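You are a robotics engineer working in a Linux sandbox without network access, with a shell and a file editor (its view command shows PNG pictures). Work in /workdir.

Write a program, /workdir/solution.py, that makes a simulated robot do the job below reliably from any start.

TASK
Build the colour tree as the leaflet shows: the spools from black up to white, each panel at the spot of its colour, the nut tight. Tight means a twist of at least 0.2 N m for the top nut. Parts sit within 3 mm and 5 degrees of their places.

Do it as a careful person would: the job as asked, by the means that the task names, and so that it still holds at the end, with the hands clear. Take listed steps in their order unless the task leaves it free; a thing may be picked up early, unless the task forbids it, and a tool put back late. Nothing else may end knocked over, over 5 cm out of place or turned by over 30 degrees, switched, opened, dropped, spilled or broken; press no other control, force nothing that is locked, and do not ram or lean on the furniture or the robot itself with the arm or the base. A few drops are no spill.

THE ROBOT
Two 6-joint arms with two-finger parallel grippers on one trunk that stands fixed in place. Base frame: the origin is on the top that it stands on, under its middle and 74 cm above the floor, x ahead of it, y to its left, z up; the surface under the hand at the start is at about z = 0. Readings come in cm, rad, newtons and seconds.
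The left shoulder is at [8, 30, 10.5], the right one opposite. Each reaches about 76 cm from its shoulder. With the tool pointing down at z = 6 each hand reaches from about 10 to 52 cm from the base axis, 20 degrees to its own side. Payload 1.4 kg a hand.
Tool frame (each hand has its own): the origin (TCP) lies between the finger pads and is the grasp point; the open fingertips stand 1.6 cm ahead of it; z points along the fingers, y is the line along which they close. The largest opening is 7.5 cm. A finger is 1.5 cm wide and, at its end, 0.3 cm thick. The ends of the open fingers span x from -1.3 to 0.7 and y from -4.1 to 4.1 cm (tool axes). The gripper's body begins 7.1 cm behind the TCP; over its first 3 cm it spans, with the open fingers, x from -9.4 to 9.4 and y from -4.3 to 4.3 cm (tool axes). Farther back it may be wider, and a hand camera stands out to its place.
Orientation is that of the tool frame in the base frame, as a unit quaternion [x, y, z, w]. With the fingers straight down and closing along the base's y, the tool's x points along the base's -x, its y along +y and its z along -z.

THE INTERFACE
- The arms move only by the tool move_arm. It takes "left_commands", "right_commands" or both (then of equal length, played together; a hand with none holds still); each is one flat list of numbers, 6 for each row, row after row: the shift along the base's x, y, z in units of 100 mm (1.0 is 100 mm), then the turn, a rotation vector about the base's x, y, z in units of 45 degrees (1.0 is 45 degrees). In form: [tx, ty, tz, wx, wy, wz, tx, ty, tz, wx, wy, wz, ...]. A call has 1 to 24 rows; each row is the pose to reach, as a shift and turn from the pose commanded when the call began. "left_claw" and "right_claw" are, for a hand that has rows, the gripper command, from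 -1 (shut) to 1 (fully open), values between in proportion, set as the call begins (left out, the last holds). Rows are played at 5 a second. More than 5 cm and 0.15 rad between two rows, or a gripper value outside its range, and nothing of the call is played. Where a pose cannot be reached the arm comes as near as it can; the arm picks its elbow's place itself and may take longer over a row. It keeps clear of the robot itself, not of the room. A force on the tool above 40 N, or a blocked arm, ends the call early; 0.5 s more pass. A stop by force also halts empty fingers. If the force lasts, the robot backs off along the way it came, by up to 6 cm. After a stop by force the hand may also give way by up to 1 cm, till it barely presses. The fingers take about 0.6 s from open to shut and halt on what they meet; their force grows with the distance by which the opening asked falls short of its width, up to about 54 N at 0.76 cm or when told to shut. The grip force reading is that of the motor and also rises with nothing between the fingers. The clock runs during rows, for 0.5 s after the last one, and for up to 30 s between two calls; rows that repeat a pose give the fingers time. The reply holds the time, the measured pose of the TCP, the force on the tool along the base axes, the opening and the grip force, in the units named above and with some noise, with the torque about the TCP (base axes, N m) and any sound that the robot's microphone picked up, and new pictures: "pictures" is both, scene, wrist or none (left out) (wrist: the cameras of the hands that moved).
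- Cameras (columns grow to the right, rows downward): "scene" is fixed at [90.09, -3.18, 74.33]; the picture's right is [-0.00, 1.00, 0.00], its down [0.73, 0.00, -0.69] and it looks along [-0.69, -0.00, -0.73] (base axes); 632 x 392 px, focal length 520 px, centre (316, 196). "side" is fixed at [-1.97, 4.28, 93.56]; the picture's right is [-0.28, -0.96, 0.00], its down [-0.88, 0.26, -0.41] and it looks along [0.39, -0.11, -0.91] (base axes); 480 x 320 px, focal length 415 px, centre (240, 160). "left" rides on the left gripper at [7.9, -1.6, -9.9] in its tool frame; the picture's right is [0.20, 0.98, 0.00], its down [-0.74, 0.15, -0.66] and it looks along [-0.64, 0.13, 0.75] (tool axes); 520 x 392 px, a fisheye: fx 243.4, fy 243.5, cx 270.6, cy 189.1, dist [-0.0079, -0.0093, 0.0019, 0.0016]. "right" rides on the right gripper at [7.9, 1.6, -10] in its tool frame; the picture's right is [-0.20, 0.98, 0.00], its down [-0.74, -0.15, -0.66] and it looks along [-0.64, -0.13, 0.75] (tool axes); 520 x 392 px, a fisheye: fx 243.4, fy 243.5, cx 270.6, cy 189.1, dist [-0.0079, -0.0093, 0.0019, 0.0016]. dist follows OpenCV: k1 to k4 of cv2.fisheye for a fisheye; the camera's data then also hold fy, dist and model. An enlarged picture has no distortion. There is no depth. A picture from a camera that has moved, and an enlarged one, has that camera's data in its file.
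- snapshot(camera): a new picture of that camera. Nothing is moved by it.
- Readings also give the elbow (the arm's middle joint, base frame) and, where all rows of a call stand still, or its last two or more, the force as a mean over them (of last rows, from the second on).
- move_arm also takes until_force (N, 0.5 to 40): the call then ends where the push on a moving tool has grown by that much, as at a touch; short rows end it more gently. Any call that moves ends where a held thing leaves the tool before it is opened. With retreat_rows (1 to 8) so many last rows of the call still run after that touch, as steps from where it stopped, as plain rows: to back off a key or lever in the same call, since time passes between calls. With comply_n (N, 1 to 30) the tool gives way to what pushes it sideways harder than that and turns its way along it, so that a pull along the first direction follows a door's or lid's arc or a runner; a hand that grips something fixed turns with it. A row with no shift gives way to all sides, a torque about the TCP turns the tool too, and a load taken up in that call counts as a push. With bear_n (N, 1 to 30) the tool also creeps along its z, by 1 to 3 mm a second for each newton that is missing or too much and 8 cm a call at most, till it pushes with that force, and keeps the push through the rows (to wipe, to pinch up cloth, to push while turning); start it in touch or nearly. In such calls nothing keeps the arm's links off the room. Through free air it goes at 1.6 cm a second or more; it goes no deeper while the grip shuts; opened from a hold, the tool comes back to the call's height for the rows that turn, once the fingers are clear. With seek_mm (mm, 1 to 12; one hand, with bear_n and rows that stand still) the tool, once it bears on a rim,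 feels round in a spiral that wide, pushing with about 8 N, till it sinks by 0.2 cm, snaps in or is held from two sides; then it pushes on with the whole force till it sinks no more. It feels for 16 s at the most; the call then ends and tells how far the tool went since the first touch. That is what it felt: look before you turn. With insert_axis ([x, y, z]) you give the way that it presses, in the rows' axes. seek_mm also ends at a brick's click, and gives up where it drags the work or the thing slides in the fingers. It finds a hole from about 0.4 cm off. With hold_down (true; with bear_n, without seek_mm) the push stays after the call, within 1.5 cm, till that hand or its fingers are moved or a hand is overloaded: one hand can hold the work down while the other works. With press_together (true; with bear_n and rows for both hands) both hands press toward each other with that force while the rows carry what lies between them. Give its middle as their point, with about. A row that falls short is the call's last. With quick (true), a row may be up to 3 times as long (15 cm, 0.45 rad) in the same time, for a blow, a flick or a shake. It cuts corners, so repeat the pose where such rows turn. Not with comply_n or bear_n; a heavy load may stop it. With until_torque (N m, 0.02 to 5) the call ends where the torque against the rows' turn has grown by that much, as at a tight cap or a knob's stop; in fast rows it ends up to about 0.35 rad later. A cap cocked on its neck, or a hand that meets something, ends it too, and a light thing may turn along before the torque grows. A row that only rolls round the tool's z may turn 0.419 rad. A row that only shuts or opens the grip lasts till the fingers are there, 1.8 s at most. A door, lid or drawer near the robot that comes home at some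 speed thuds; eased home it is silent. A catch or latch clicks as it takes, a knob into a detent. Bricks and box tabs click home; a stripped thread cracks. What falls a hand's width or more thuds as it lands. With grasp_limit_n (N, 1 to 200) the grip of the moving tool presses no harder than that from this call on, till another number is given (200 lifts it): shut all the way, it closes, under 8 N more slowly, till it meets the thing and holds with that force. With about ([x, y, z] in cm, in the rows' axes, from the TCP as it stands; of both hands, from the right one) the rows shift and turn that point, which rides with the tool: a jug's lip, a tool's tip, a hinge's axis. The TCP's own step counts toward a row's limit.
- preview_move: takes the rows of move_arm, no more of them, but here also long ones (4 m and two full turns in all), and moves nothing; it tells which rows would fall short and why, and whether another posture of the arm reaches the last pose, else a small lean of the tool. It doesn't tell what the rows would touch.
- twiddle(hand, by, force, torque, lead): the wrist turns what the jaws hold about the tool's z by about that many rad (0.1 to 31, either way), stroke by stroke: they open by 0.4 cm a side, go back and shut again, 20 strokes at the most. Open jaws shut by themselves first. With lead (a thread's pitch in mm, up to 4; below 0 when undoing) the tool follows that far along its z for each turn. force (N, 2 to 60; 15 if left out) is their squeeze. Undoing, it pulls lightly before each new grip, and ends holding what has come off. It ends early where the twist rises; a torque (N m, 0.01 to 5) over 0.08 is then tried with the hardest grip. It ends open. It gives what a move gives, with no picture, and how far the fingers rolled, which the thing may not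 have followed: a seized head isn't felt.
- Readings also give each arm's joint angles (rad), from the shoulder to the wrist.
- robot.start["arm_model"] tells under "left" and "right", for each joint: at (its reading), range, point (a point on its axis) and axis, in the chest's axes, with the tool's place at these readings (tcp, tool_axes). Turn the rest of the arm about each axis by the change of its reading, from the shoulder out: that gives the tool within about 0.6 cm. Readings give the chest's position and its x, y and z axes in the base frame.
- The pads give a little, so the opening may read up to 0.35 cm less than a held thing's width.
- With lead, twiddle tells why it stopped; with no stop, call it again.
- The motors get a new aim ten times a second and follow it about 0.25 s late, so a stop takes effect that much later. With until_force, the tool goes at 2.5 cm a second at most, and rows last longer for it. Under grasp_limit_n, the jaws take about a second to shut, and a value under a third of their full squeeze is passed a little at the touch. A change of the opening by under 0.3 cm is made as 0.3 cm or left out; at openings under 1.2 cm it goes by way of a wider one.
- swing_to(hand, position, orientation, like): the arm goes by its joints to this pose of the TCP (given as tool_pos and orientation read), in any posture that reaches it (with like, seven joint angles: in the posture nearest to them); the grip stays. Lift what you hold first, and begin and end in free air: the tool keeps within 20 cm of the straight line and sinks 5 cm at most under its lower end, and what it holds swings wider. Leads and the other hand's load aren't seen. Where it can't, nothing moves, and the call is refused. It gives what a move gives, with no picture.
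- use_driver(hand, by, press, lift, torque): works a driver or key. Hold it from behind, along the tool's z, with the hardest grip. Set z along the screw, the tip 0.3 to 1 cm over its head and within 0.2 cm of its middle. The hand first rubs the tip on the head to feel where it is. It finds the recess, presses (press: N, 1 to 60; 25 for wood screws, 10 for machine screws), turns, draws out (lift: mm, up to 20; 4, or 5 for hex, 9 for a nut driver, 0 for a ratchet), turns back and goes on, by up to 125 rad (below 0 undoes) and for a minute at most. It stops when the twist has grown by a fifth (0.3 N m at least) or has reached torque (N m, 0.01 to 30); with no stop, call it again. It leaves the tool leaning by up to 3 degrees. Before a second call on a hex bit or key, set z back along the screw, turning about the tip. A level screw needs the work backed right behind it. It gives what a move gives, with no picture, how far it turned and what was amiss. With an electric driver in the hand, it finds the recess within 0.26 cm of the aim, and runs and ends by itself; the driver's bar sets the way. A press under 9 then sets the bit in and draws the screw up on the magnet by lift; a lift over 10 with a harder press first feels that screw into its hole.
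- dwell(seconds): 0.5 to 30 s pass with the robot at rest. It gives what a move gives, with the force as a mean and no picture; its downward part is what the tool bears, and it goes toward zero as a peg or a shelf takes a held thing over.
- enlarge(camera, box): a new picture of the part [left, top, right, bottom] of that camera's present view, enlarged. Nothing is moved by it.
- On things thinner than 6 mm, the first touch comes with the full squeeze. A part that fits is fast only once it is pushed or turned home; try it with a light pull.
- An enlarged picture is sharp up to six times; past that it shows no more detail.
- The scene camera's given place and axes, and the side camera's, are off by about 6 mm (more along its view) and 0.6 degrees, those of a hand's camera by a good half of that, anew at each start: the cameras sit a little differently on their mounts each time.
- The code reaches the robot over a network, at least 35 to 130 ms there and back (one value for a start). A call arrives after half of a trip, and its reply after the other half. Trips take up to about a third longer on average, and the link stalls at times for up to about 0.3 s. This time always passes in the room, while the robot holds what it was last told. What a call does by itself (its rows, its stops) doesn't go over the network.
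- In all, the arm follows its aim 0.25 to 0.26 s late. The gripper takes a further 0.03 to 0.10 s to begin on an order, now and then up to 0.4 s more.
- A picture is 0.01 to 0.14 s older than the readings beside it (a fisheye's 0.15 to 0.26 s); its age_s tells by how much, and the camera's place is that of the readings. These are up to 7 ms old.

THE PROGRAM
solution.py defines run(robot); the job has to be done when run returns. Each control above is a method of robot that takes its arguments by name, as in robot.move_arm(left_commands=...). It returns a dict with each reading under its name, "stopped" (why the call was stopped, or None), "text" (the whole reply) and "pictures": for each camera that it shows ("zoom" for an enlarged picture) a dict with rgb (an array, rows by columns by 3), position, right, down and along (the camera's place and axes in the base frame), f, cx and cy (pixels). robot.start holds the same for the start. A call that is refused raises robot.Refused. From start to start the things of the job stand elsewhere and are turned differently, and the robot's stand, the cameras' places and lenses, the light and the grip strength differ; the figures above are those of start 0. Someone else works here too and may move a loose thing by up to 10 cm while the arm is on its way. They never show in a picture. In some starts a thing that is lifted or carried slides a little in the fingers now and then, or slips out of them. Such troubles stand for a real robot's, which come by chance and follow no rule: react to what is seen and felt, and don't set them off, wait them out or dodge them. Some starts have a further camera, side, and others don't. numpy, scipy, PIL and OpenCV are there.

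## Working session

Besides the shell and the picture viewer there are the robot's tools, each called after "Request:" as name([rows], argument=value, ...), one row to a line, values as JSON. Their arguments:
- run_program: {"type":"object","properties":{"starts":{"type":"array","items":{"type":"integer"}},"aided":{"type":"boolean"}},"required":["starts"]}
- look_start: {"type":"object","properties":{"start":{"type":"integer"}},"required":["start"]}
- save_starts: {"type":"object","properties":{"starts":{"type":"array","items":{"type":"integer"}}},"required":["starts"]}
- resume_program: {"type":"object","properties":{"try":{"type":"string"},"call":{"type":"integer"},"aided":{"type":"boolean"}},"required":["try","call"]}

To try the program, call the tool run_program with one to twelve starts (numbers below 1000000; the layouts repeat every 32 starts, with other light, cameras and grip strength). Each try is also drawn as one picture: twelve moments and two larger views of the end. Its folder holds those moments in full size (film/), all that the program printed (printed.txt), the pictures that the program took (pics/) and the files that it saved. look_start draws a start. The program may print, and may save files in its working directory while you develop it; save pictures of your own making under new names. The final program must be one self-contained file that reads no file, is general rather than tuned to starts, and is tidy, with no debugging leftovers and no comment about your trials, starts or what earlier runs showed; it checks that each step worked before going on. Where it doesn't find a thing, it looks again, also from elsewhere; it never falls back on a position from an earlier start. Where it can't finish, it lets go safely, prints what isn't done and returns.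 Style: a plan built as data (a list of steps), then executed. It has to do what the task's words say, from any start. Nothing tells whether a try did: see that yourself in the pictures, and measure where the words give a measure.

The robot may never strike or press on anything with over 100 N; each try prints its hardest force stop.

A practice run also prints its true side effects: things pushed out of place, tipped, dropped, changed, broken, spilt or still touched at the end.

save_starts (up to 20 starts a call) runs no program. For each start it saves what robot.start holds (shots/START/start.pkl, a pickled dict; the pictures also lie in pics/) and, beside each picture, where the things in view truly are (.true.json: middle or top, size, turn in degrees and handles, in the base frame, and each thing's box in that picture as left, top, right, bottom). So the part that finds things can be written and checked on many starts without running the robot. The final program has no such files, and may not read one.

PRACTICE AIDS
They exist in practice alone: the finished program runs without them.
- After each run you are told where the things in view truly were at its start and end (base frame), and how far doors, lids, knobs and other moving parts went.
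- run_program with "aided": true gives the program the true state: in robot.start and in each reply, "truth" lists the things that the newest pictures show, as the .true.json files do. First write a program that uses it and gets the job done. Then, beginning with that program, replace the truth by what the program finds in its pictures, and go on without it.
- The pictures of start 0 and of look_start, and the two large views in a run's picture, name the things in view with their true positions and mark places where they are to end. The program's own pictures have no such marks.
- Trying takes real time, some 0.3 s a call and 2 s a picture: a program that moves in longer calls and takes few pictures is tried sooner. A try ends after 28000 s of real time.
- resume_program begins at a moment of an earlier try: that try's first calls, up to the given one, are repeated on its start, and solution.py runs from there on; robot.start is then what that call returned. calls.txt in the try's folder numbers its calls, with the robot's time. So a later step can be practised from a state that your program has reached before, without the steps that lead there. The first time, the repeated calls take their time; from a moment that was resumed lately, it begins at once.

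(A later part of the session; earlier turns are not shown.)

Request:
run_program(starts=[192,193,195,196,197,202], aided=true)

```text
start 192: the program ran to its end; ended at 675 s after 413 calls; force stops 0; side effects: none; picture: runs/040_start192/film.png
truly, at the start (base frame, cm): colour tree foot middle [40.0, -3.3, 8.2], turned 161.0 degrees; black spool middle [8.1, -11.7, 1.2], turned -48.0 degrees; dark grey spool middle [21.2, 2.6, 1.2], turned 59.0 degrees; middle grey spool middle [30.2, -26.7, 1.2], turned -100.0 degrees; light grey spool middle [15.1, -3.5, 1.2], turned 4.0 degrees; white spool middle [16.7, 9.6, 1.2], turned -3.0 degrees; red colour panel middle [43.7, -25.5, 7.4], turned 11.0 degrees; orange colour panel middle [44.5, 19.7, 7.4], turned -33.0 degrees; yellow colour panel middle [44.9, -31.6, 7.4], turned 11.0 degrees; green colour panel middle [42.5, -19.5, 7.4], turned 11.0 degrees; blue colour panel middle [41.1, 14.5, 7.4], turned -33.0 degrees; purple colour panel middle [47.9, 25.1, 7.3], turned -33.0 degrees; top disc middle [25.2, 18.5, 0.4], turned -100.0 degrees; top nut middle [27.9, -36.2, 0.9], turned -19.0 degrees; slotted stand middle [43.3, 20.2, 1.1], turned -33.0 degrees; slotted stand middle [42.5, -26.0, 1.1], turned 11.0 degrees
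truly, at the end (base frame, cm): colour tree foot middle [40.0, -3.3, 8.2], turned 161.0 degrees; black spool middle [8.1, -11.7, 1.2], turned -48.0 degrees; dark grey spool middle [21.2, 2.6, 1.2], turned 59.0 degrees; middle grey spool middle [30.2, -26.7, 1.2], turned -100.0 degrees; light grey spool middle [15.1, -3.5, 1.2], turned 4.0 degrees; white spool middle [16.7, 9.6, 1.2], turned -3.0 degrees; red colour panel middle [43.7, -25.5, 7.4], turned 11.0 degrees; orange colour panel middle [44.5, 19.7, 7.4], turned -33.0 degrees; yellow colour panel middle [44.9, -31.6, 7.4], turned 11.0 degrees; green colour panel middle [42.5, -19.5, 7.4], turned 11.0 degrees; blue colour panel middle [41.1, 14.5, 7.4], turned -33.0 degrees; purple colour panel middle [47.9, 25.1, 7.3], turned -33.0 degrees; top disc middle [25.3, 21.8, 0.4], turned -95.0 degrees; top nut middle [27.9, -43.7, 0.9], turned -32.0 degrees; slotted stand middle [42.5, -26.0, 1.1], turned 11.0 degrees; paint pot middle [68.0, -53.0, 5.0], turned -108.0 degrees
[203] FAILED lay ('nut',) no hand can reach it

start 193: the program ran to its end; ended at 1748 s after 877 calls; force stops 0; side effects: none; picture: runs/040_start193/film.png
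truly, at the start (base frame, cm): colour tree foot middle [38.1, 9.5, 8.2], turned -97.0 degrees; black spool middle [18.6, -7.7, 1.2], turned 62.0 degrees; dark grey spool middle [27.2, 24.8, 1.2], turned 29.0 degrees; middle grey spool middle [24.3, -0.8, 1.2], turned 31.0 degrees; light grey spool middle [22.6, 6.6, 1.2], turned 121.0 degrees; white spool middle [38.0, 26.3, 1.2], turned -59.0 degrees; red colour panel middle [44.3, -11.8, 7.4], turned 12.0 degrees; orange colour panel middle [45.2, 40.0, 7.4], turned 6.0 degrees; yellow colour panel middle [45.6, -17.8, 7.4], turned 12.0 degrees; green colour panel middle [43.0, -5.7, 7.4], turned 12.0 degrees; blue colour panel middle [45.9, 33.8, 7.4], turned 6.0 degrees; purple colour panel middle [44.5, 46.1, 7.4], turned 6.0 degrees; top disc middle [21.3, 14.3, 0.4], turned 77.0 degrees; top nut middle [21.5, -17.4, 0.9], turned 34.0 degrees; slotted stand middle [43.2, -12.2, 1.1], turned 12.0 degrees; slotted stand middle [44.0, 39.6, 1.1], turned 6.0 degrees
truly, at the end (base frame, cm): colour tree foot middle [38.1, 9.5, 8.2], turned -97.0 degrees; black spool middle [18.6, -7.7, 1.2], turned 62.0 degrees; dark grey spool middle [27.2, 24.8, 1.2], turned 29.0 degrees; middle grey spool middle [24.3, -0.8, 1.2], turned 31.0 degrees; light grey spool middle [22.6, 6.6, 1.2], turned 121.0 degrees; white spool middle [40.5, 25.6, 1.3], turned -115.0 degrees; red colour panel middle [44.3, -11.8, 7.4], turned 12.0 degrees; orange colour panel middle [45.2, 40.0, 7.4], turned 6.0 degrees; yellow colour panel middle [45.6, -17.8, 7.4], turned 12.0 degrees; green colour panel middle [43.0, -5.7, 7.4], turned 12.0 degrees; blue colour panel middle [45.9, 33.8, 7.4], turned 6.0 degrees; purple colour panel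 middle [44.5, 46.1, 7.4], turned 6.0 degrees; top disc middle [17.0, 15.6, 0.4], turned 72.0 degrees; top nut middle [24.5, -17.1, 1.1], turned 42.0 degrees; flat brush middle [27.2, -75.6, 17.1], turned 97.0 degrees; slotted stand middle [44.0, 39.6, 1.1], turned 6.0 degrees
[339] FAILED lay ('nut',) 'nut'
[473] FAILED drag_out ('nut',) 'nut'
[610] FAILED ends ('nut',) 'nut'
[737] FAILED up ('nut',) it is not to be found

start 195: the program ran to its end; ended at 1438 s after 717 calls; force stops 0; side effects: none; picture: runs/040_start195/film.png
truly, at the start (base frame, cm): colour tree foot middle [32.0, 4.5, 8.2], turned -79.0 degrees; black spool middle [23.1, -10.9, 1.2], turned -129.0 degrees; dark grey spool middle [24.8, 20.4, 1.2], turned 25.0 degrees; middle grey spool middle [25.9, -27.7, 1.2], turned 81.0 degrees; light grey spool middle [15.2, -3.0, 1.2], turned 35.0 degrees; white spool middle [13.5, 26.4, 1.2], turned 159.0 degrees; red colour panel middle [38.9, -15.5, 7.4], turned 26.0 degrees; orange colour panel middle [43.7, 29.4, 7.4], turned -45.0 degrees; yellow colour panel middle [41.6, -21.1, 7.4], turned 26.0 degrees; green colour panel middle [36.2, -9.9, 7.4], turned 26.0 degrees; blue colour panel middle [39.4, 25.0, 7.4], turned -45.0 degrees; purple colour panel middle [48.1, 33.9, 7.4], turned -45.0 degrees; top disc middle [49.3, 50.3, 0.4], turned -11.0 degrees; top nut middle [13.9, -14.5, 0.9], turned -47.0 degrees; slotted stand middle [42.7, 30.2, 1.1], turned -45.0 degrees; slotted stand middle [37.9, -16.3, 1.1], turned 26.0 degrees
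truly, at the end (base frame, cm): colour tree foot middle [32.0, 4.5, 8.2], turned -79.0 degrees; black spool middle [23.1, -10.9, 1.2], turned -129.0 degrees; dark grey spool middle [24.8, 20.4, 1.2], turned 25.0 degrees; middle grey spool middle [25.9, -27.7, 1.2], turned 81.0 degrees; light grey spool middle [15.2, -3.0, 1.2], turned 35.0 degrees; white spool middle [13.4, 26.4, 1.2], turned 159.0 degrees; red colour panel middle [38.9, -15.5, 7.4], turned 26.0 degrees; orange colour panel middle [43.7, 29.4, 7.4], turned -45.0 degrees; yellow colour panel middle [41.6, -21.1, 7.4], turned 26.0 degrees; green colour panel middle [36.2, -9.9, 7.4], turned 26.0 degrees; blue colour panel middle [39.4, 25.0, 7.4], turned -45.0 degrees; purple colour panel middle [48.1, 33.9, 7.4], turned -45.0 degrees; top disc middle [46.1, 48.7, 0.4], turned -6.0 degrees; top nut middle [15.3, -18.9, 1.1], turned -32.0 degrees; slotted stand middle [42.7, 30.2, 1.1], turned -45.0 degrees; slotted stand middle [37.9, -16.3, 1.1], turned 26.0 degrees
[95] FAILED drag_out ('white',) the left arm fell short
[249] FAILED lay ('nut',) 'nut'
[382] FAILED drag_out ('nut',) 'nut'
[503] FAILED ends ('nut',) 'nut'
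[591] FAILED up ('nut',) it is not where it was

start 196: the simulator could not run this start; take another

start 197: the program ran to its end; ended at 1074 s after 615 calls; force stops 0; side effects: none; picture: runs/040_start197/film.png
truly, at the start (base frame, cm): colour tree foot middle [34.0, 17.2, 8.2], turned 86.0 degrees; black spool middle [7.7, 13.5, 1.2], turned 38.0 degrees; dark grey spool middle [23.8, 34.8, 1.2], turned -164.0 degrees; middle grey spool middle [15.9, 1.9, 1.2], turned 74.0 degrees; light grey spool middle [14.5, 11.6, 1.2], turned -81.0 degrees; white spool middle [29.4, 39.7, 1.2], turned -89.0 degrees; red colour panel middle [41.3, -2.7, 7.4], turned 35.0 degrees; orange colour panel middle [45.0, 44.0, 7.4], turned -36.0 degrees; yellow colour panel middle [44.8, -7.8, 7.4], turned 35.0 degrees; green colour panel middle [37.7, 2.4, 7.4], turned 35.0 degrees; blue colour panel middle [41.4, 39.0, 7.4], turned -36.0 degrees; purple colour panel middle [48.6, 49.1, 7.4], turned -36.0 degrees; top disc middle [19.6, 48.4, 0.4], turned -178.0 degrees; top nut middle [23.9, -22.5, 0.9], turned -134.0 degrees; slotted stand middle [43.9, 44.6, 1.1], turned -36.0 degrees; leaflet middle [64.9, 21.7, 13.3], turned -90.0 degrees
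truly, at the end (base frame, cm): colour tree foot middle [34.0, 17.2, 8.2], turned 86.0 degrees; black spool middle [7.7, 13.5, 1.2], turned 38.0 degrees; dark grey spool middle [23.8, 34.8, 1.2], turned -164.0 degrees; middle grey spool middle [15.9, 1.9, 1.2], turned 74.0 degrees; light grey spool middle [14.5, 11.6, 1.2], turned -81.0 degrees; white spool middle [28.2, 44.1, 1.2], turned -107.0 degrees; red colour panel middle [41.3, -2.7, 7.4], turned 35.0 degrees; orange colour panel middle [45.0, 44.0, 7.4], turned -36.0 degrees; yellow colour panel middle [44.8, -7.8, 7.4], turned 35.0 degrees; green colour panel middle [37.7, 2.4, 7.4], turned 35.0 degrees; blue colour panel middle [41.4, 39.0, 7.4], turned -36.0 degrees; purple colour panel middle [48.6, 49.1, 7.4], turned -36.0 degrees; top disc middle [17.6, 44.4, 0.4], turned -174.0 degrees; top nut middle [24.9, -22.2, 1.1], turned -126.0 degrees; flat brush middle [27.2, -65.6, 17.1], turned 97.0 degrees; flat brush middle [26.2, -66.1, 16.8], turned 98.0 degrees
[202] FAILED lay ('nut',) no hand can reach it
[396] FAILED ends ('nut',) it is not where it was
[484] FAILED up ('nut',) it is not where it was

start 202: the program ran to its end; ended at 747 s after 483 calls; force stops 0; side effects: none; picture: runs/040_start202/film.png
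truly, at the start (base frame, cm): colour tree foot middle [38.7, -7.1, 8.2], turned 8.0 degrees; black spool middle [15.5, -6.9, 1.2], turned -50.0 degrees; dark grey spool middle [23.5, -6.4, 1.2], turned -71.0 degrees; middle grey spool middle [26.5, -24.8, 1.2], turned -22.0 degrees; light grey spool middle [11.0, -15.6, 1.2], turned -110.0 degrees; white spool middle [17.3, 5.3, 1.2], turned -174.0 degrees; red colour panel middle [38.8, -30.5, 7.3], turned 8.0 degrees; orange colour panel middle [37.0, 22.2, 7.4], turned -21.0 degrees; yellow colour panel middle [39.7, -36.9, 7.4], turned 9.0 degrees; green colour panel middle [37.9, -24.5, 7.4], turned 8.0 degrees; blue colour panel middle [34.8, 16.4, 7.4], turned -21.0 degrees; purple colour panel middle [39.2, 28.0, 7.4], turned -21.0 degrees; top disc middle [15.4, 20.9, 0.4], turned -81.0 degrees; top nut middle [24.1, -32.9, 0.9], turned 156.0 degrees; slotted stand middle [37.6, -31.1, 1.1], turned 8.0 degrees; slotted stand middle [35.7, 22.4, 1.1], turned -21.0 degrees
truly, at the end (base frame, cm): colour tree foot middle [38.7, -7.1, 8.2], turned 8.0 degrees; black spool middle [15.5, -6.9, 1.2], turned -50.0 degrees; dark grey spool middle [23.5, -6.4, 1.2], turned -71.0 degrees; middle grey spool middle [26.5, -24.8, 1.2], turned -22.0 degrees; light grey spool middle [11.0, -15.6, 1.2], turned -110.0 degrees; white spool middle [21.2, 8.1, 1.2], turned -179.0 degrees; red colour panel middle [38.8, -30.5, 7.3], turned 8.0 degrees; orange colour panel middle [37.0, 22.2, 7.4], turned -21.0 degrees; yellow colour panel middle [39.7, -36.9, 7.4], turned 9.0 degrees; green colour panel middle [37.9, -24.5, 7.4], turned 8.0 degrees; blue colour panel middle [34.8, 16.4, 7.4], turned -21.0 degrees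; purple colour panel middle [39.2, 28.0, 7.4], turned -21.0 degrees; top disc middle [16.0, 16.7, 0.4], turned -81.0 degrees; top nut middle [22.7, -34.6, 0.9], turned -50.0 degrees; slotted stand middle [37.6, -31.1, 1.1], turned 8.0 degrees; slotted stand middle [35.7, 22.4, 1.1], turned -21.0 degrees
[204] FAILED lay ('nut',) no hand can reach it
[400] FAILED up ('nut',) it is not where it was
```

```bash
cd /workdir; ls runs | tail -8; wc -l src/*.py; for s in 192 193 195 197 202; do echo "== $s"; grep -E "DRAG|drag way|loose|LAID|FAILED" runs/040_start$s/notes.txt | cut -c1-260; done
```

```text
039_start171
039_start174
039_start175
040_start192
040_start193
040_start195
040_start197
040_start202
    18 src/a_head.py
   283 src/b_geom.py
   144 src/c_kin.py
   351 src/d_vision.py
   207 src/e_find.py
   403 src/f_arm.py
   302 src/g_grasp.py
   474 src/h_skills.py
    99 src/i_survey.py
   172 src/j_plan.py
  2453 total
== 192
[84] DRAG white (array([16.7,  9.6,  1.2]), 0, -3.0)
[85]  drag way [-0.52  4.97  0.  ] right lean 30 tool x [-0.27 -0.82 -0.5 ] axis [ 0. -0.  1.]
[98] DRAGGED white (array([16.7,  9.6,  1.2]), 0, -3.0) by [0. 0. 0.]
[98] DRAG nut (array([ 27.9, -36.2,   0.9]), 0, -19.0)
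[99]  drag way [ 3.35 -3.72  0.  ] right lean 15 tool x [-0.65  0.72 -0.26] axis [ 0. -0.  1.]
[111] DRAGGED nut (array([ 29.2, -37.7,   1.3]), 90, 43.0) by [ 1.3 -1.5  0.4]
[190] DRAG disc (array([25.2, 18.5,  0.4]), 0, -100.0)
[191]  drag way [-0.52  4.97  0.  ] left lean 15 tool x [ 0.3   0.92 -0.26] axis [ 0. -0.  1.]
[203] DRAGGED disc (array([25.3, 21.8,  0.4]), 0, -95.0) by [0.1 3.3 0. ]
[203] FAILED lay ('nut',) no hand can reach it
[286] DRAG nut (array([ 29.2, -37.7,   1.3]), 90, 43.0)
[287]  drag way [-4.57  2.03  0.  ] right lean 15 tool x [-0.48  0.84 -0.26] axis [ 0.66 -0.75 -0.  ]
[378] DRAGGED nut (array([ 27.8, -36.4,   0.9]), 0, -13.0) by [-1.4  1.3 -0.4]
[379]  loose right lean 15 ends False tip 0.35 merit [1.47] true (array([ 27.8, -36.4,   0.9]), 0, -13.0)
== 193
[85] DRAG white (array([38. , 26.3,  1.2]), 0, -59.0)
[86]  drag way [ 4.57 -2.03  0.  ] left lean 30 tool x [-0.58 -0.64 -0.5 ] axis [ 0. -0.  1.]
[98] DRAGGED white (array([40.5, 25.6,  1.3]), 90, -115.0) by [ 2.5 -0.7  0.1]
[181] DRAG nut (array([ 21.5, -17.4,   0.9]), 0, 34.0)
[182]  drag way [4.89 1.04 0.  ] left lean 40 tool x [-0.08  0.76 -0.64] axis [0. 0. 1.]
[194] DRAGGED nut (array([ 24.5, -17.1,   1.1]), 50, 42.0) by [3.  0.3 0.2]
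[326] DRAG disc (array([21.3, 14.3,  0.4]), 0, 77.0)
[327]  drag way [-4.89  1.04  0.  ] right lean 30 tool x [-0.27 -0.82 -0.5 ] axis [ 0. -0.  1.]
[339] DRAGGED disc (array([17. , 15.6,  0.4]), 0, 72.0) by [-4.3  1.3  0. ]
[339] FAILED lay ('nut',) 'nut'
[473] DRAG nut (array([ 24.5, -17.1,   1.1]), 50, 42.0)
    a=truly(name);note('DRAG',name,a);_drag(sc,name);b=truly(name);note('DRAGGED',name,b,'by',b[0]-a[0])
    arm,h,w=_cdrag(sc,name);t=sc.lying[name]@h;note(' drag way',w,arm.name,'lean',round(np.degrees(np.arccos(-t[2,2]))),'tool x',t[:3,0],'axis',sc.lying[name][:3,2]);return arm,h,w
[473] FAILED drag_out ('nut',) 'nut'
    arm, hold = choose_loose_pick(scene, name)
  File "solution.py", line 2633, in choose_loose_pick
    arm,h=_clp(sc,name);T=sc.lying[name];t=T@h;note(' loose',arm.name,'lean',round(np.degrees(np.arccos(-t[2,2]))),'ends',by_ends(h),'tip',round(at(t,(0,0,1.6))[2]-corners(name,T)[:,2].min(),2),'merit',pick_merit(arm,name,T,h[None],TIGHT_SLACK),'true',truly(na
  File "solution.py", line 1679, in choose_loose_pick
    T, sets = scene.lying[name], list(loose_holds(name, scene.lying[name]))
[610] FAILED ends ('nut',) 'nut'
[737] FAILED up ('nut',) it is not to be found
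== 195
[83] DRAG white (array([13.5, 26.4,  1.2]), 0, 159.0)
[86]  drag way [4.57 2.03 0.  ] left lean 10 tool x [-0.98  0.    0.17] axis [ 0. -0.  1.]
[95] FAILED drag_out ('white',) the left arm fell short
[100] DRAG nut (array([ 13.9, -14.5,   0.9]), 0, -47.0)
[101]  drag way [ 1.55 -4.76  0.  ] left lean 40 tool x [ 0.38  0.66 -0.64] axis [ 0. -0.  1.]
[115] DRAGGED nut (array([ 15.3, -18.9,   1.1]), 50, -32.0) by [ 1.4 -4.4  0.2]
[237] DRAG disc (array([49.3, 50.3,  0.4]), 0, -11.0)
[238]  drag way [-4.57 -2.03  0.  ] left lean 30 tool x [-0.87 -0.   -0.5 ] axis [-0. -0.  1.]
[249] DRAGGED disc (array([46.1, 48.7,  0.4]), 0, -6.0) by [-3.2 -1.6  0. ]
[249] FAILED lay ('nut',) 'nut'
[382] DRAG nut (array([ 15.3, -18.9,   1.1]), 50, -32.0)
    a=truly(name);note('DRAG',name,a);_drag(sc,name);b=truly(name);note('DRAGGED',name,b,'by',b[0]-a[0])
    arm,h,w=_cdrag(sc,name);t=sc.lying[name]@h;note(' drag way',w,arm.name,'lean',round(np.degrees(np.arccos(-t[2,2]))),'tool x',t[:3,0],'axis',sc.lying[name][:3,2]);return arm,h,w
[382] FAILED drag_out ('nut',) 'nut'
    arm, hold = choose_loose_pick(scene, name)
  File "solution.py", line 2633, in choose_loose_pick
    arm,h=_clp(sc,name);T=sc.lying[name];t=T@h;note(' loose',arm.name,'lean',round(np.degrees(np.arccos(-t[2,2]))),'ends',by_ends(h),'tip',round(at(t,(0,0,1.6))[2]-corners(name,T)[:,2].min(),2),'merit',pick_merit(arm,name,T,h[None],TIGHT_SLACK),'true',truly(na
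  File "solution.py", line 1679, in choose_loose_pick
    T, sets = scene.lying[name], list(loose_holds(name, scene.lying[name]))
[503] FAILED ends ('nut',) 'nut'
[591] FAILED up ('nut',) it is not where it was
== 197
[82] DRAG white (array([29.4, 39.7,  1.2]), 0, -89.0)
[83]  drag way [-1.55  4.76  0.  ] left lean 30 tool x [-0.7   0.51 -0.5 ] axis [-0. -0.  1.]
[95] DRAGGED white (array([28.2, 44.1,  1.2]), 0, -107.0) by [-1.2  4.4  0. ]
[95] DRAG nut (array([ 23.9, -22.5,   0.9]), 0, -134.0)
[96]  drag way [4.57 2.03 0.  ] left lean 46 tool x [-0.21  0.66 -0.72] axis [ 0. -0.  1.]
[110] DRAGGED nut (array([ 24.9, -22.2,   1.1]), 50, -126.0) by [1.  0.3 0.2]
[190] DRAG disc (array([19.6, 48.4,  0.4]), 0, -178.0)
[191]  drag way [-2.5  -4.33  0.  ] left lean 30 tool x [-0.79  0.35 -0.5 ] axis [-0. -0.  1.]
[202] DRAGGED disc (array([17.6, 44.4,  0.4]), 0, -174.0) by [-2. -4.  0.]
[202] FAILED lay ('nut',) no hand can reach it
[299] DRAG nut (array([ 24.9, -22.2,   1.1]), 50, -126.0)
[300]  drag way [0.52 4.97 0.  ] left lean 46 tool x [-0.21  0.66 -0.72] axis [ 0.96 -0.27 -0.  ]
[391] DRAGGED nut (array([ 24.9, -22.2,   1.1]), 50, -126.0) by [0. 0. 0.]
[392]  loose right lean 15 ends True tip 0.39 merit [1.45] true (array([ 24.9, -22.2,   1.1]), 50, -126.0)
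[396] FAILED ends ('nut',) it is not where it was
[480]  loose right lean 20 ends False tip 0.48 merit [1.31] true (array([ 24.9, -22.2,   1.1]), 50, -126.0)
[484] FAILED up ('nut',) it is not where it was
== 202
[83] DRAG white (array([17.3,  5.3,  1.2]), 0, -174.0)
[84]  drag way [4.05 2.94 0.  ] left lean 30 tool x [ 0.27  0.82 -0.5 ] axis [-0.  0.  1.]
[100] DRAGGED white (array([21.2,  8.1,  1.2]), 0, -179.0) by [3.9 2.8 0. ]
[100] DRAG nut (array([ 24.1, -32.9,   0.9]), 0, 156.0)
[101]  drag way [-3.35 -3.72  0.  ] right lean 15 tool x [-0.3   0.92 -0.26] axis [0. 0. 1.]
[112] DRAGGED nut (array([ 23.3, -34.8,   1.3]), 90, 170.0) by [-0.8 -1.9  0.4]
[191] DRAG disc (array([15.4, 20.9,  0.4]), 0, -81.0)
[192]  drag way [ 0.52 -4.97  0.  ] right lean 46 tool x [ 0.07 -0.69 -0.72] axis [-0. -0.  1.]
[204] DRAGGED disc (array([16. , 16.7,  0.4]), 0, -81.0) by [ 0.6 -4.2  0. ]
[204] FAILED lay ('nut',) no hand can reach it
[285] DRAG nut (array([ 23.3, -34.8,   1.3]), 90, 170.0)
[286]  drag way [-1.55 -4.76  0.  ] right lean 15 tool x [-0.48  0.84 -0.26] axis [-0.16 -0.99 -0.  ]
[377] DRAGGED nut (array([ 23.3, -34.8,   1.3]), 90, 170.0) by [0. 0. 0.]
[378]  loose right lean 46 ends False tip 0.53 merit [1.34] true (array([ 23.3, -34.8,   1.3]), 90, 170.0)
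[395]  loose left lean 46 ends False tip 0.67 merit [1.13] true (array([ 22.7, -34.6,   0.9]), 0, -50.0)
[400] FAILED up ('nut',) it is not where it was
```

```bash
cd /workdir; cat dev/e18.py
```

```text
def quick(sc):
    for a in sc.arms:a.park()
    R.snapshot(camera='scene')
def settle_from_truth(sc,name):
    A=sc.lying['foot']@inv(true_pose(R.truth[LONG['foot']],'foot'));c,tilt,_=truly(name)
    if tilt<10:sc.lying[name]=pose(at(A,c)*(1,1,0))
    else:_full(sc)
_full=survey
def lay(sc,name,rng,near):
    """lays a part on its side, near an obstacle or in the open"""
    T=sc.lying[name];holds=YAWS@leaning(44,TIP_ABOVE[name]+.1)
    arm,h=best_pick(sc,name,T,holds,[pick_merit(a,name,T,holds) for a in sc.arms]);take(arm,name,h)
    g=grounded(name,outcomes(name,inv(arm.grip))[0][0]);b=load_balls(name)
    P=pose(np.c_[rng.uniform(15,45,3000),rng.uniform(-45,45,3000),np.zeros(3000)])@YAWS[rng.integers(30,size=3000)]@g
    d=clearance(at(P,b[:,:3]),b[:,3],sc.things(),9)
    set_down(arm,P[(d>.3)&(d<1.2)] if near else P[d>6]);sc.fallen.add(name);_full(sc)
    note('LAID',name,truly(name),at(sc.lying[name],middle_of(name)),round(lean(sc.lying[name])/DEG))
def guard(sc,f,*a):
    try:f(*a)
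    except (*SETBACKS,sc.robot.Refused) as e:
        print('FAILED',f.__name__,a[1:2],e);regain_footing(sc)
        for arm in sc.arms:
            if arm.load:put_aside(arm)
def ends(sc,name):
    global loose_holds
    o=loose_holds;loose_holds=lambda n,T:[(h,w) for h,w in o(n,T) if by_ends(h) or abs(T[2,2])>.5]
    try:move_aside(sc,name)
    finally:loose_holds=o
def up(sc,name):
    arm=get_hold(sc,name);note('GOT',name);put_aside(arm)
def main(r):
    global survey
    sc=Scene(r);raise_hands(sc);survey(sc);k=int(abs(r.start['pictures']['scene']['position'][0])*100);rng=np.random.default_rng(k);note('k',k)
    survey=quick
    for name in ('white','nut','disc'):
        guard(sc,drag_out,sc,name);settle_from_truth(sc,name)
    survey=_full
    name=('nut','dark grey')[k%2]
    guard(sc,lay,sc,name,rng,False);guard(sc,drag_out,sc,name);guard(sc,ends,sc,name);guard(sc,up,sc,name)
```

```bash
cd /workdir; cat src/a_head.py src/b_geom.py
```

```text
"""Builds the colour tree: five spools, six panels, the top disc and the nut.

Lengths are in cm and poses are 4x4 matrices in the base frame. The heavy foot is the
reference: each hand finds its own true pose from pictures of it, and a part is steered
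to its place by what the hand's camera sees of both.
"""
import collections
import contextlib
import functools
import itertools

import cv2
import numpy as np
from scipy.ndimage import maximum_filter, minimum_filter1d
from scipy.optimize import linear_sum_assignment
from scipy.spatial import ConvexHull
from scipy.spatial.transform import Rotation


# ---------------------------------------------------------------- geometry

X, Y, Z = np.eye(3)
DEG = np.pi / 180
norm = np.linalg.norm


def rx(a):
    c, s = np.cos(a), np.sin(a)
    return np.array([[1, 0, 0], [0, c, -s], [0, s, c]])


def ry(a):
    c, s = np.cos(a), np.sin(a)
    return np.array([[c, 0, s], [0, 1, 0], [-s, 0, c]])


def rz(a):
    c, s = np.cos(a), np.sin(a)
    return np.array([[c, -s, 0], [s, c, 0], [0, 0, 1]])


def pose(p=(0, 0, 0), R=np.eye(3)):
    """A frame at p with the axes R, or a stack of such frames."""
    T = np.zeros(np.broadcast_shapes(np.shape(p)[:-1], np.shape(R)[:-2]) + (4, 4))
    T[..., :3, :3], T[..., :3, 3], T[..., 3, 3] = R, p, 1
    return T


def inv(T):
    return pose(-T[:3, :3].T @ T[:3, 3], T[:3, :3].T)


def at(T, points):
    """The points, given in the frame T; for a stack of frames, a stack of results."""
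    origin = T[..., None, :3, 3] if T.ndim > 2 else T[:3, 3]
    return np.asarray(points, float) @ T[..., :3, :3].swapaxes(-1, -2) + origin


def unit(v):
    return v / (norm(v, axis=-1, keepdims=True) + 1e-12)


def wrap(a):
    return (a + np.pi) % (2 * np.pi) - np.pi


def heading(v):
    return np.arctan2(v[1], v[0])


def turn(w):
    return cv2.Rodrigues(np.asarray(w, float))[0]


def rotvec(R):
    return Rotation.from_matrix(R).as_rotvec()


def lean(T):
    return np.arccos(np.clip(T[2, 2], -1, 1))


def shifted(T, d):
    return pose(d) @ T


def nudged(T, d):
    """T turned about its own origin by d[:3] and shifted by d[3:]."""
    return pose(T[:3, 3] + d[3:], turn(d[:3]) @ T[:3, :3])


def gap(A, B):
    """The nudge that takes B to A."""
    return np.r_[rotvec(A[:3, :3] @ B[:3, :3].T), A[:3, 3] - B[:3, 3]]


def between(A, B, shift, angle):
    """Evenly spaced poses after A and up to B, no farther apart than given."""
    way = gap(B, A)
    count = int(max(norm(way[3:]) / shift, norm(way[:3]) / angle)) + 1
    return np.array([nudged(A, way * k / count) for k in range(1, count + 1)])


def swung(T, w, centre):
    R = turn(w)
    return pose(centre - R @ centre, R) @ T


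def doubt(T, shift=0.0, tilt=0.0, pivot=None, axes=np.eye(3)):
    """Covariance of a nudge of T: shifts along the axes, and turns about them at pivot."""
    arm = T[:3, 3] - (T[:3, 3] if pivot is None else pivot)
    turns = (axes * tilt).T
    rows = np.r_[np.c_[turns, np.cross(turns, arm)], np.c_[np.zeros((3, 3)), (axes * shift).T]]
    return rows.T @ rows + 1e-10 * np.eye(6)


def carried(cov, A, B):
    """The doubt about B that comes of a doubt about A, if the two move as one."""
    M = np.eye(6)
    M[3:, :3] = np.cross(np.eye(3), B[:3, 3] - A[:3, 3]).T
    return M @ cov @ M.T


BEVELS = unit(np.array([d for d in itertools.product((-1, 0, 1), repeat=3) if 0 < np.abs(d).sum() < 3]))


class Solid:
    """A convex body, given by its corners."""

    def __init__(self, corners, planes=None):
        self.corners = np.array(corners, float)
        if planes is None:
            normals = np.unique(np.r_[ConvexHull(self.corners).equations[:, :3], BEVELS].round(4), axis=0)
            planes = np.c_[normals, -(self.corners @ normals.T).max(0)]
        self.planes = planes
        self.centre = self.corners.mean(0)
        self.radius = norm(self.corners - self.centre, axis=1).max()

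    def moved(self, T):
        return Solid(at(T, self.corners), self.planes @ inv(T))

    def distance(self, points):
        return (self.planes[:, :3] @ points.T + self.planes[:, 3:]).max(0)

    def hides(self, points, eye):
        rate = self.planes[:, :3] @ (eye - points).T
        rate[np.abs(rate) < 1e-9] = 1e-9
        t = -(self.planes[:, :3] @ points.T + self.planes[:, 3:]) / rate
        return np.where(rate < 0, t, 0).max(0).clip(0) < np.where(rate > 0, t, 1).min(0).clip(None, 1)


def box(low, high):
    return Solid(list(itertools.product(*zip(low, high))))


def drum(radius, z0, z1, x=0.0, y=0.0):
    return Solid([(x + radius * np.cos(a), y + radius * np.sin(a), z)
                  for a in np.arange(16) * np.pi / 8 for z in (z0, z1)])


def moved(solids, T):
    return [solid.moved(T) for solid in solids]


def hidden(points, eye, solids, slack=0.12):
    """Which of the points lie behind any of the solids."""
    ends = points + unit(eye - points) * slack
    middle = ends.mean(0)
    spread = norm(ends - middle, axis=1).max()
    out = np.zeros(len(points), bool)
    for solid in solids:
        share = np.clip((solid.centre - eye) @ (middle - eye) / norm(middle - eye) ** 2, 0, 1)
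        between = norm(eye + share * (middle - eye) - solid.centre) < solid.radius + spread
        if between and solid.distance(eye[None])[0] > 1.5:
            out |= solid.hides(ends, eye)
    return out


def clearance(points, radii, solids, enough=4.0):
    """For each set of balls (..., n, 3), its least distance from the solids."""
    flat = points.reshape(-1, 3)
    radii = np.broadcast_to(radii, points.shape[:-1]).ravel()
    least = np.full(len(flat), enough)
    low, high = flat.min(0), flat.max(0)
    for solid in solids:
        reach = solid.radius + enough
        if norm(solid.centre - solid.centre.clip(low, high)) < reach + radii.max():
            d = flat - solid.centre
            near = np.flatnonzero(np.einsum('ij,ij->i', d, d) < (reach + radii) ** 2)
            least[near] = np.minimum(least[near], solid.distance(flat[near]) - radii[near])
    return least.reshape(points.shape[:-1]).min(-1)


# ---------------------------------------------------------------- the parts

COLOURS = ('red', 'orange', 'yellow', 'green', 'blue', 'purple')
# Each colour's hue, how far that may vary, and the least strength that it has on a panel.
TINT = dict(red=(6, 13, 0.38), orange=(22, 12, 0.53), yellow=(43, 14, 0.48),
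            green=(122, 40, 0.24), blue=(218, 30, 0.3), purple=(285, 42, 0.16))
CELLS = dict(red=(3, 5, 5, 3, 2), orange=(3, 3, 5, 5, 3), yellow=(3, 3, 3, 4, 5),
             green=(3, 4, 5, 4, 2), blue=(4, 5, 4, 3, 2), purple=(5, 4, 3, 3, 2))
CELL_W, CELL_H, TAB_W, TAB_H, THICK = 1.5, 2.4, 3.5, 1.5, 0.5
# Each cell of a panel has a pale border this wide.
BORDER = 0.1
SPOOLS = ('black', 'dark grey', 'middle grey', 'light grey', 'white')
RADIUS = dict(zip(SPOOLS, (1.9, 1.775, 1.65, 1.525, 1.4)), disc=2.8, nut=1.4)
HEIGHT = dict(dict.fromkeys(SPOOLS, 2.4), disc=0.8, nut=1.7)
# The outline (radius, height) of each turned part, from the mouth of its bore below to that above.
PROFILE = {name: [(0.57, 0), (r - 0.1, 0), (r, 0.1), (r, h - 0.1), (r - 0.1, h), (0.57, h)]
           for name, r, h in zip(RADIUS, RADIUS.values(), HEIGHT.values())}
COLLAR_R, COLLAR_H = 0.8, 0.6
PROFILE['nut'] = [(0.48, 0), (COLLAR_R, 0), (COLLAR_R, COLLAR_H), (1.33, COLLAR_H), (1.4, 0.67), (1.4, 1.63),
                  (1.33, 1.7), (0.48, 1.7)]
FOOT_R, FOOT_H, SPOT_AT, SPOT_R = 8.0, 2.6, 6.83, 0.8
SLOT_AT, SLOT_L, SLOT_W, SLOT_FLOOR = 3.91, 3.6, 0.56, 1.08
ROD_R, ROD_TOP = 0.4, 16.3
SEAT = dict(zip(HEIGHT, itertools.accumulate(HEIGHT.values(), initial=FOOT_H)))


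def panel_boxes(colour):
    """A panel as boxes (low, high). Origin: middle of the tab's end; x outward, z up."""
    x0, y = -TAB_W / 2, THICK / 2
    boxes = [((x0, -y, 0), (-x0, y, TAB_H))]
    row = 0
    for cells, run in itertools.groupby(CELLS[colour]):
        top = row + len(list(run))
        boxes.append(((x0, -y, TAB_H + row * CELL_H), (x0 + cells * CELL_W, y, TAB_H + top * CELL_H)))
        row = top
    return np.array(boxes)


def panel_outline(colour):
    """The corners (x, z) of a panel, anticlockwise."""
    corners = [(-TAB_W / 2, 0)]
    for low, high in panel_boxes(colour):
        corners += [(high[0], low[2]), (high[0], high[2])]
    return np.array(corners + [(-TAB_W / 2, corners[-1][1]), (-TAB_W / 2, TAB_H)])


def slot_pose(foot, colour):
    R = rz(COLOURS.index(colour) * np.pi / 3)
    return foot @ pose(R @ [SLOT_AT, 0, SLOT_FLOOR], R)


SHAPE = {name: [drum(RADIUS[name], 0, HEIGHT[name])] for name in RADIUS}
SHAPE.update({colour: [box(*b) for b in panel_boxes(colour)] for colour in COLOURS})
SHAPE['nut'] = [drum(COLLAR_R, 0, COLLAR_H), drum(RADIUS['nut'], COLLAR_H, HEIGHT['nut'])]
SHAPE['foot'] = [drum(FOOT_R, 0, FOOT_H), drum(ROD_R, FOOT_H, ROD_TOP)]
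STAND_FLOOR, STAND_TOP = 0.6, 2.2


def stands_with(slots):
    """The stands as a piece about each slot, which reaches halfway to the next slot or a little beyond the last."""
    pieces = []
    for T in slots:
        ys = [y for x, y, _ in at(inv(T), [S[:3, 3] for S in slots]) if np.hypot(x, y) < 8]
        low, high = max(min(ys), -0.9) - 2.3, min(max(ys), 0.9) + 2.3
        pieces.append(box((-4, low, 0), (5.5, high, STAND_TOP)).moved(pose(T[:3, 3] * (1, 1, 0), rz(heading(T[:3, 0])))))
    return pieces


def floor_under(points, solids):
    """The height of what lies below each point: the table, or one of the low ones among the solids."""
    flat = np.reshape(points, (-1, 3)) * (1, 1, 0)
    floor = np.zeros(len(flat))
    for solid in solids:
        top = solid.corners[:, 2].max()
        if top < 3:
            floor = np.maximum(floor, top * (solid.distance(flat + solid.centre * Z) < 0))
    return floor.reshape(np.shape(points)[:-1])


def corners(name, T):
    return at(T, np.concatenate([solid.corners for solid in SHAPE[name]]))


def middle_of(name):
    return np.array([2, 0, 7.0]) if name in COLOURS else (HEIGHT[name] + COLLAR_H * (name == 'nut')) / 2 * Z


def standing(T):
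    return bool(lean(T) < 20 * DEG)


def straightened(T):
    """A standing part's pose once the fingers have set it upright."""
    return pose(at(T, 0.8 * Z) - 0.8 * Z, rz(heading(T[:3, 0]))) if standing(T) else T


def grounded(name, R):
    """The pose of a part with the axes R that touches the table, with its middle over the origin."""
    T = pose(-R @ middle_of(name), R)
    return shifted(T, -corners(name, T)[:, 2].min() * Z)


def resting_doubt(name, T, shift):
    if name in COLOURS and standing(T):
        return doubt(T, [shift, shift, 0.1], np.radians([3, 1, 7]), axes=T[:3, :3])
    if name in COLOURS:
        return doubt(T, [shift, shift, 0.3], np.radians([4, 4, 4]), at(T, middle_of(name)))
    return doubt(T, [shift, shift, 0.03], np.radians([0.1, 0.1, 8 if abs(T[2, 2]) < 0.5 else 0.1]), at(T, middle_of(name)))
```

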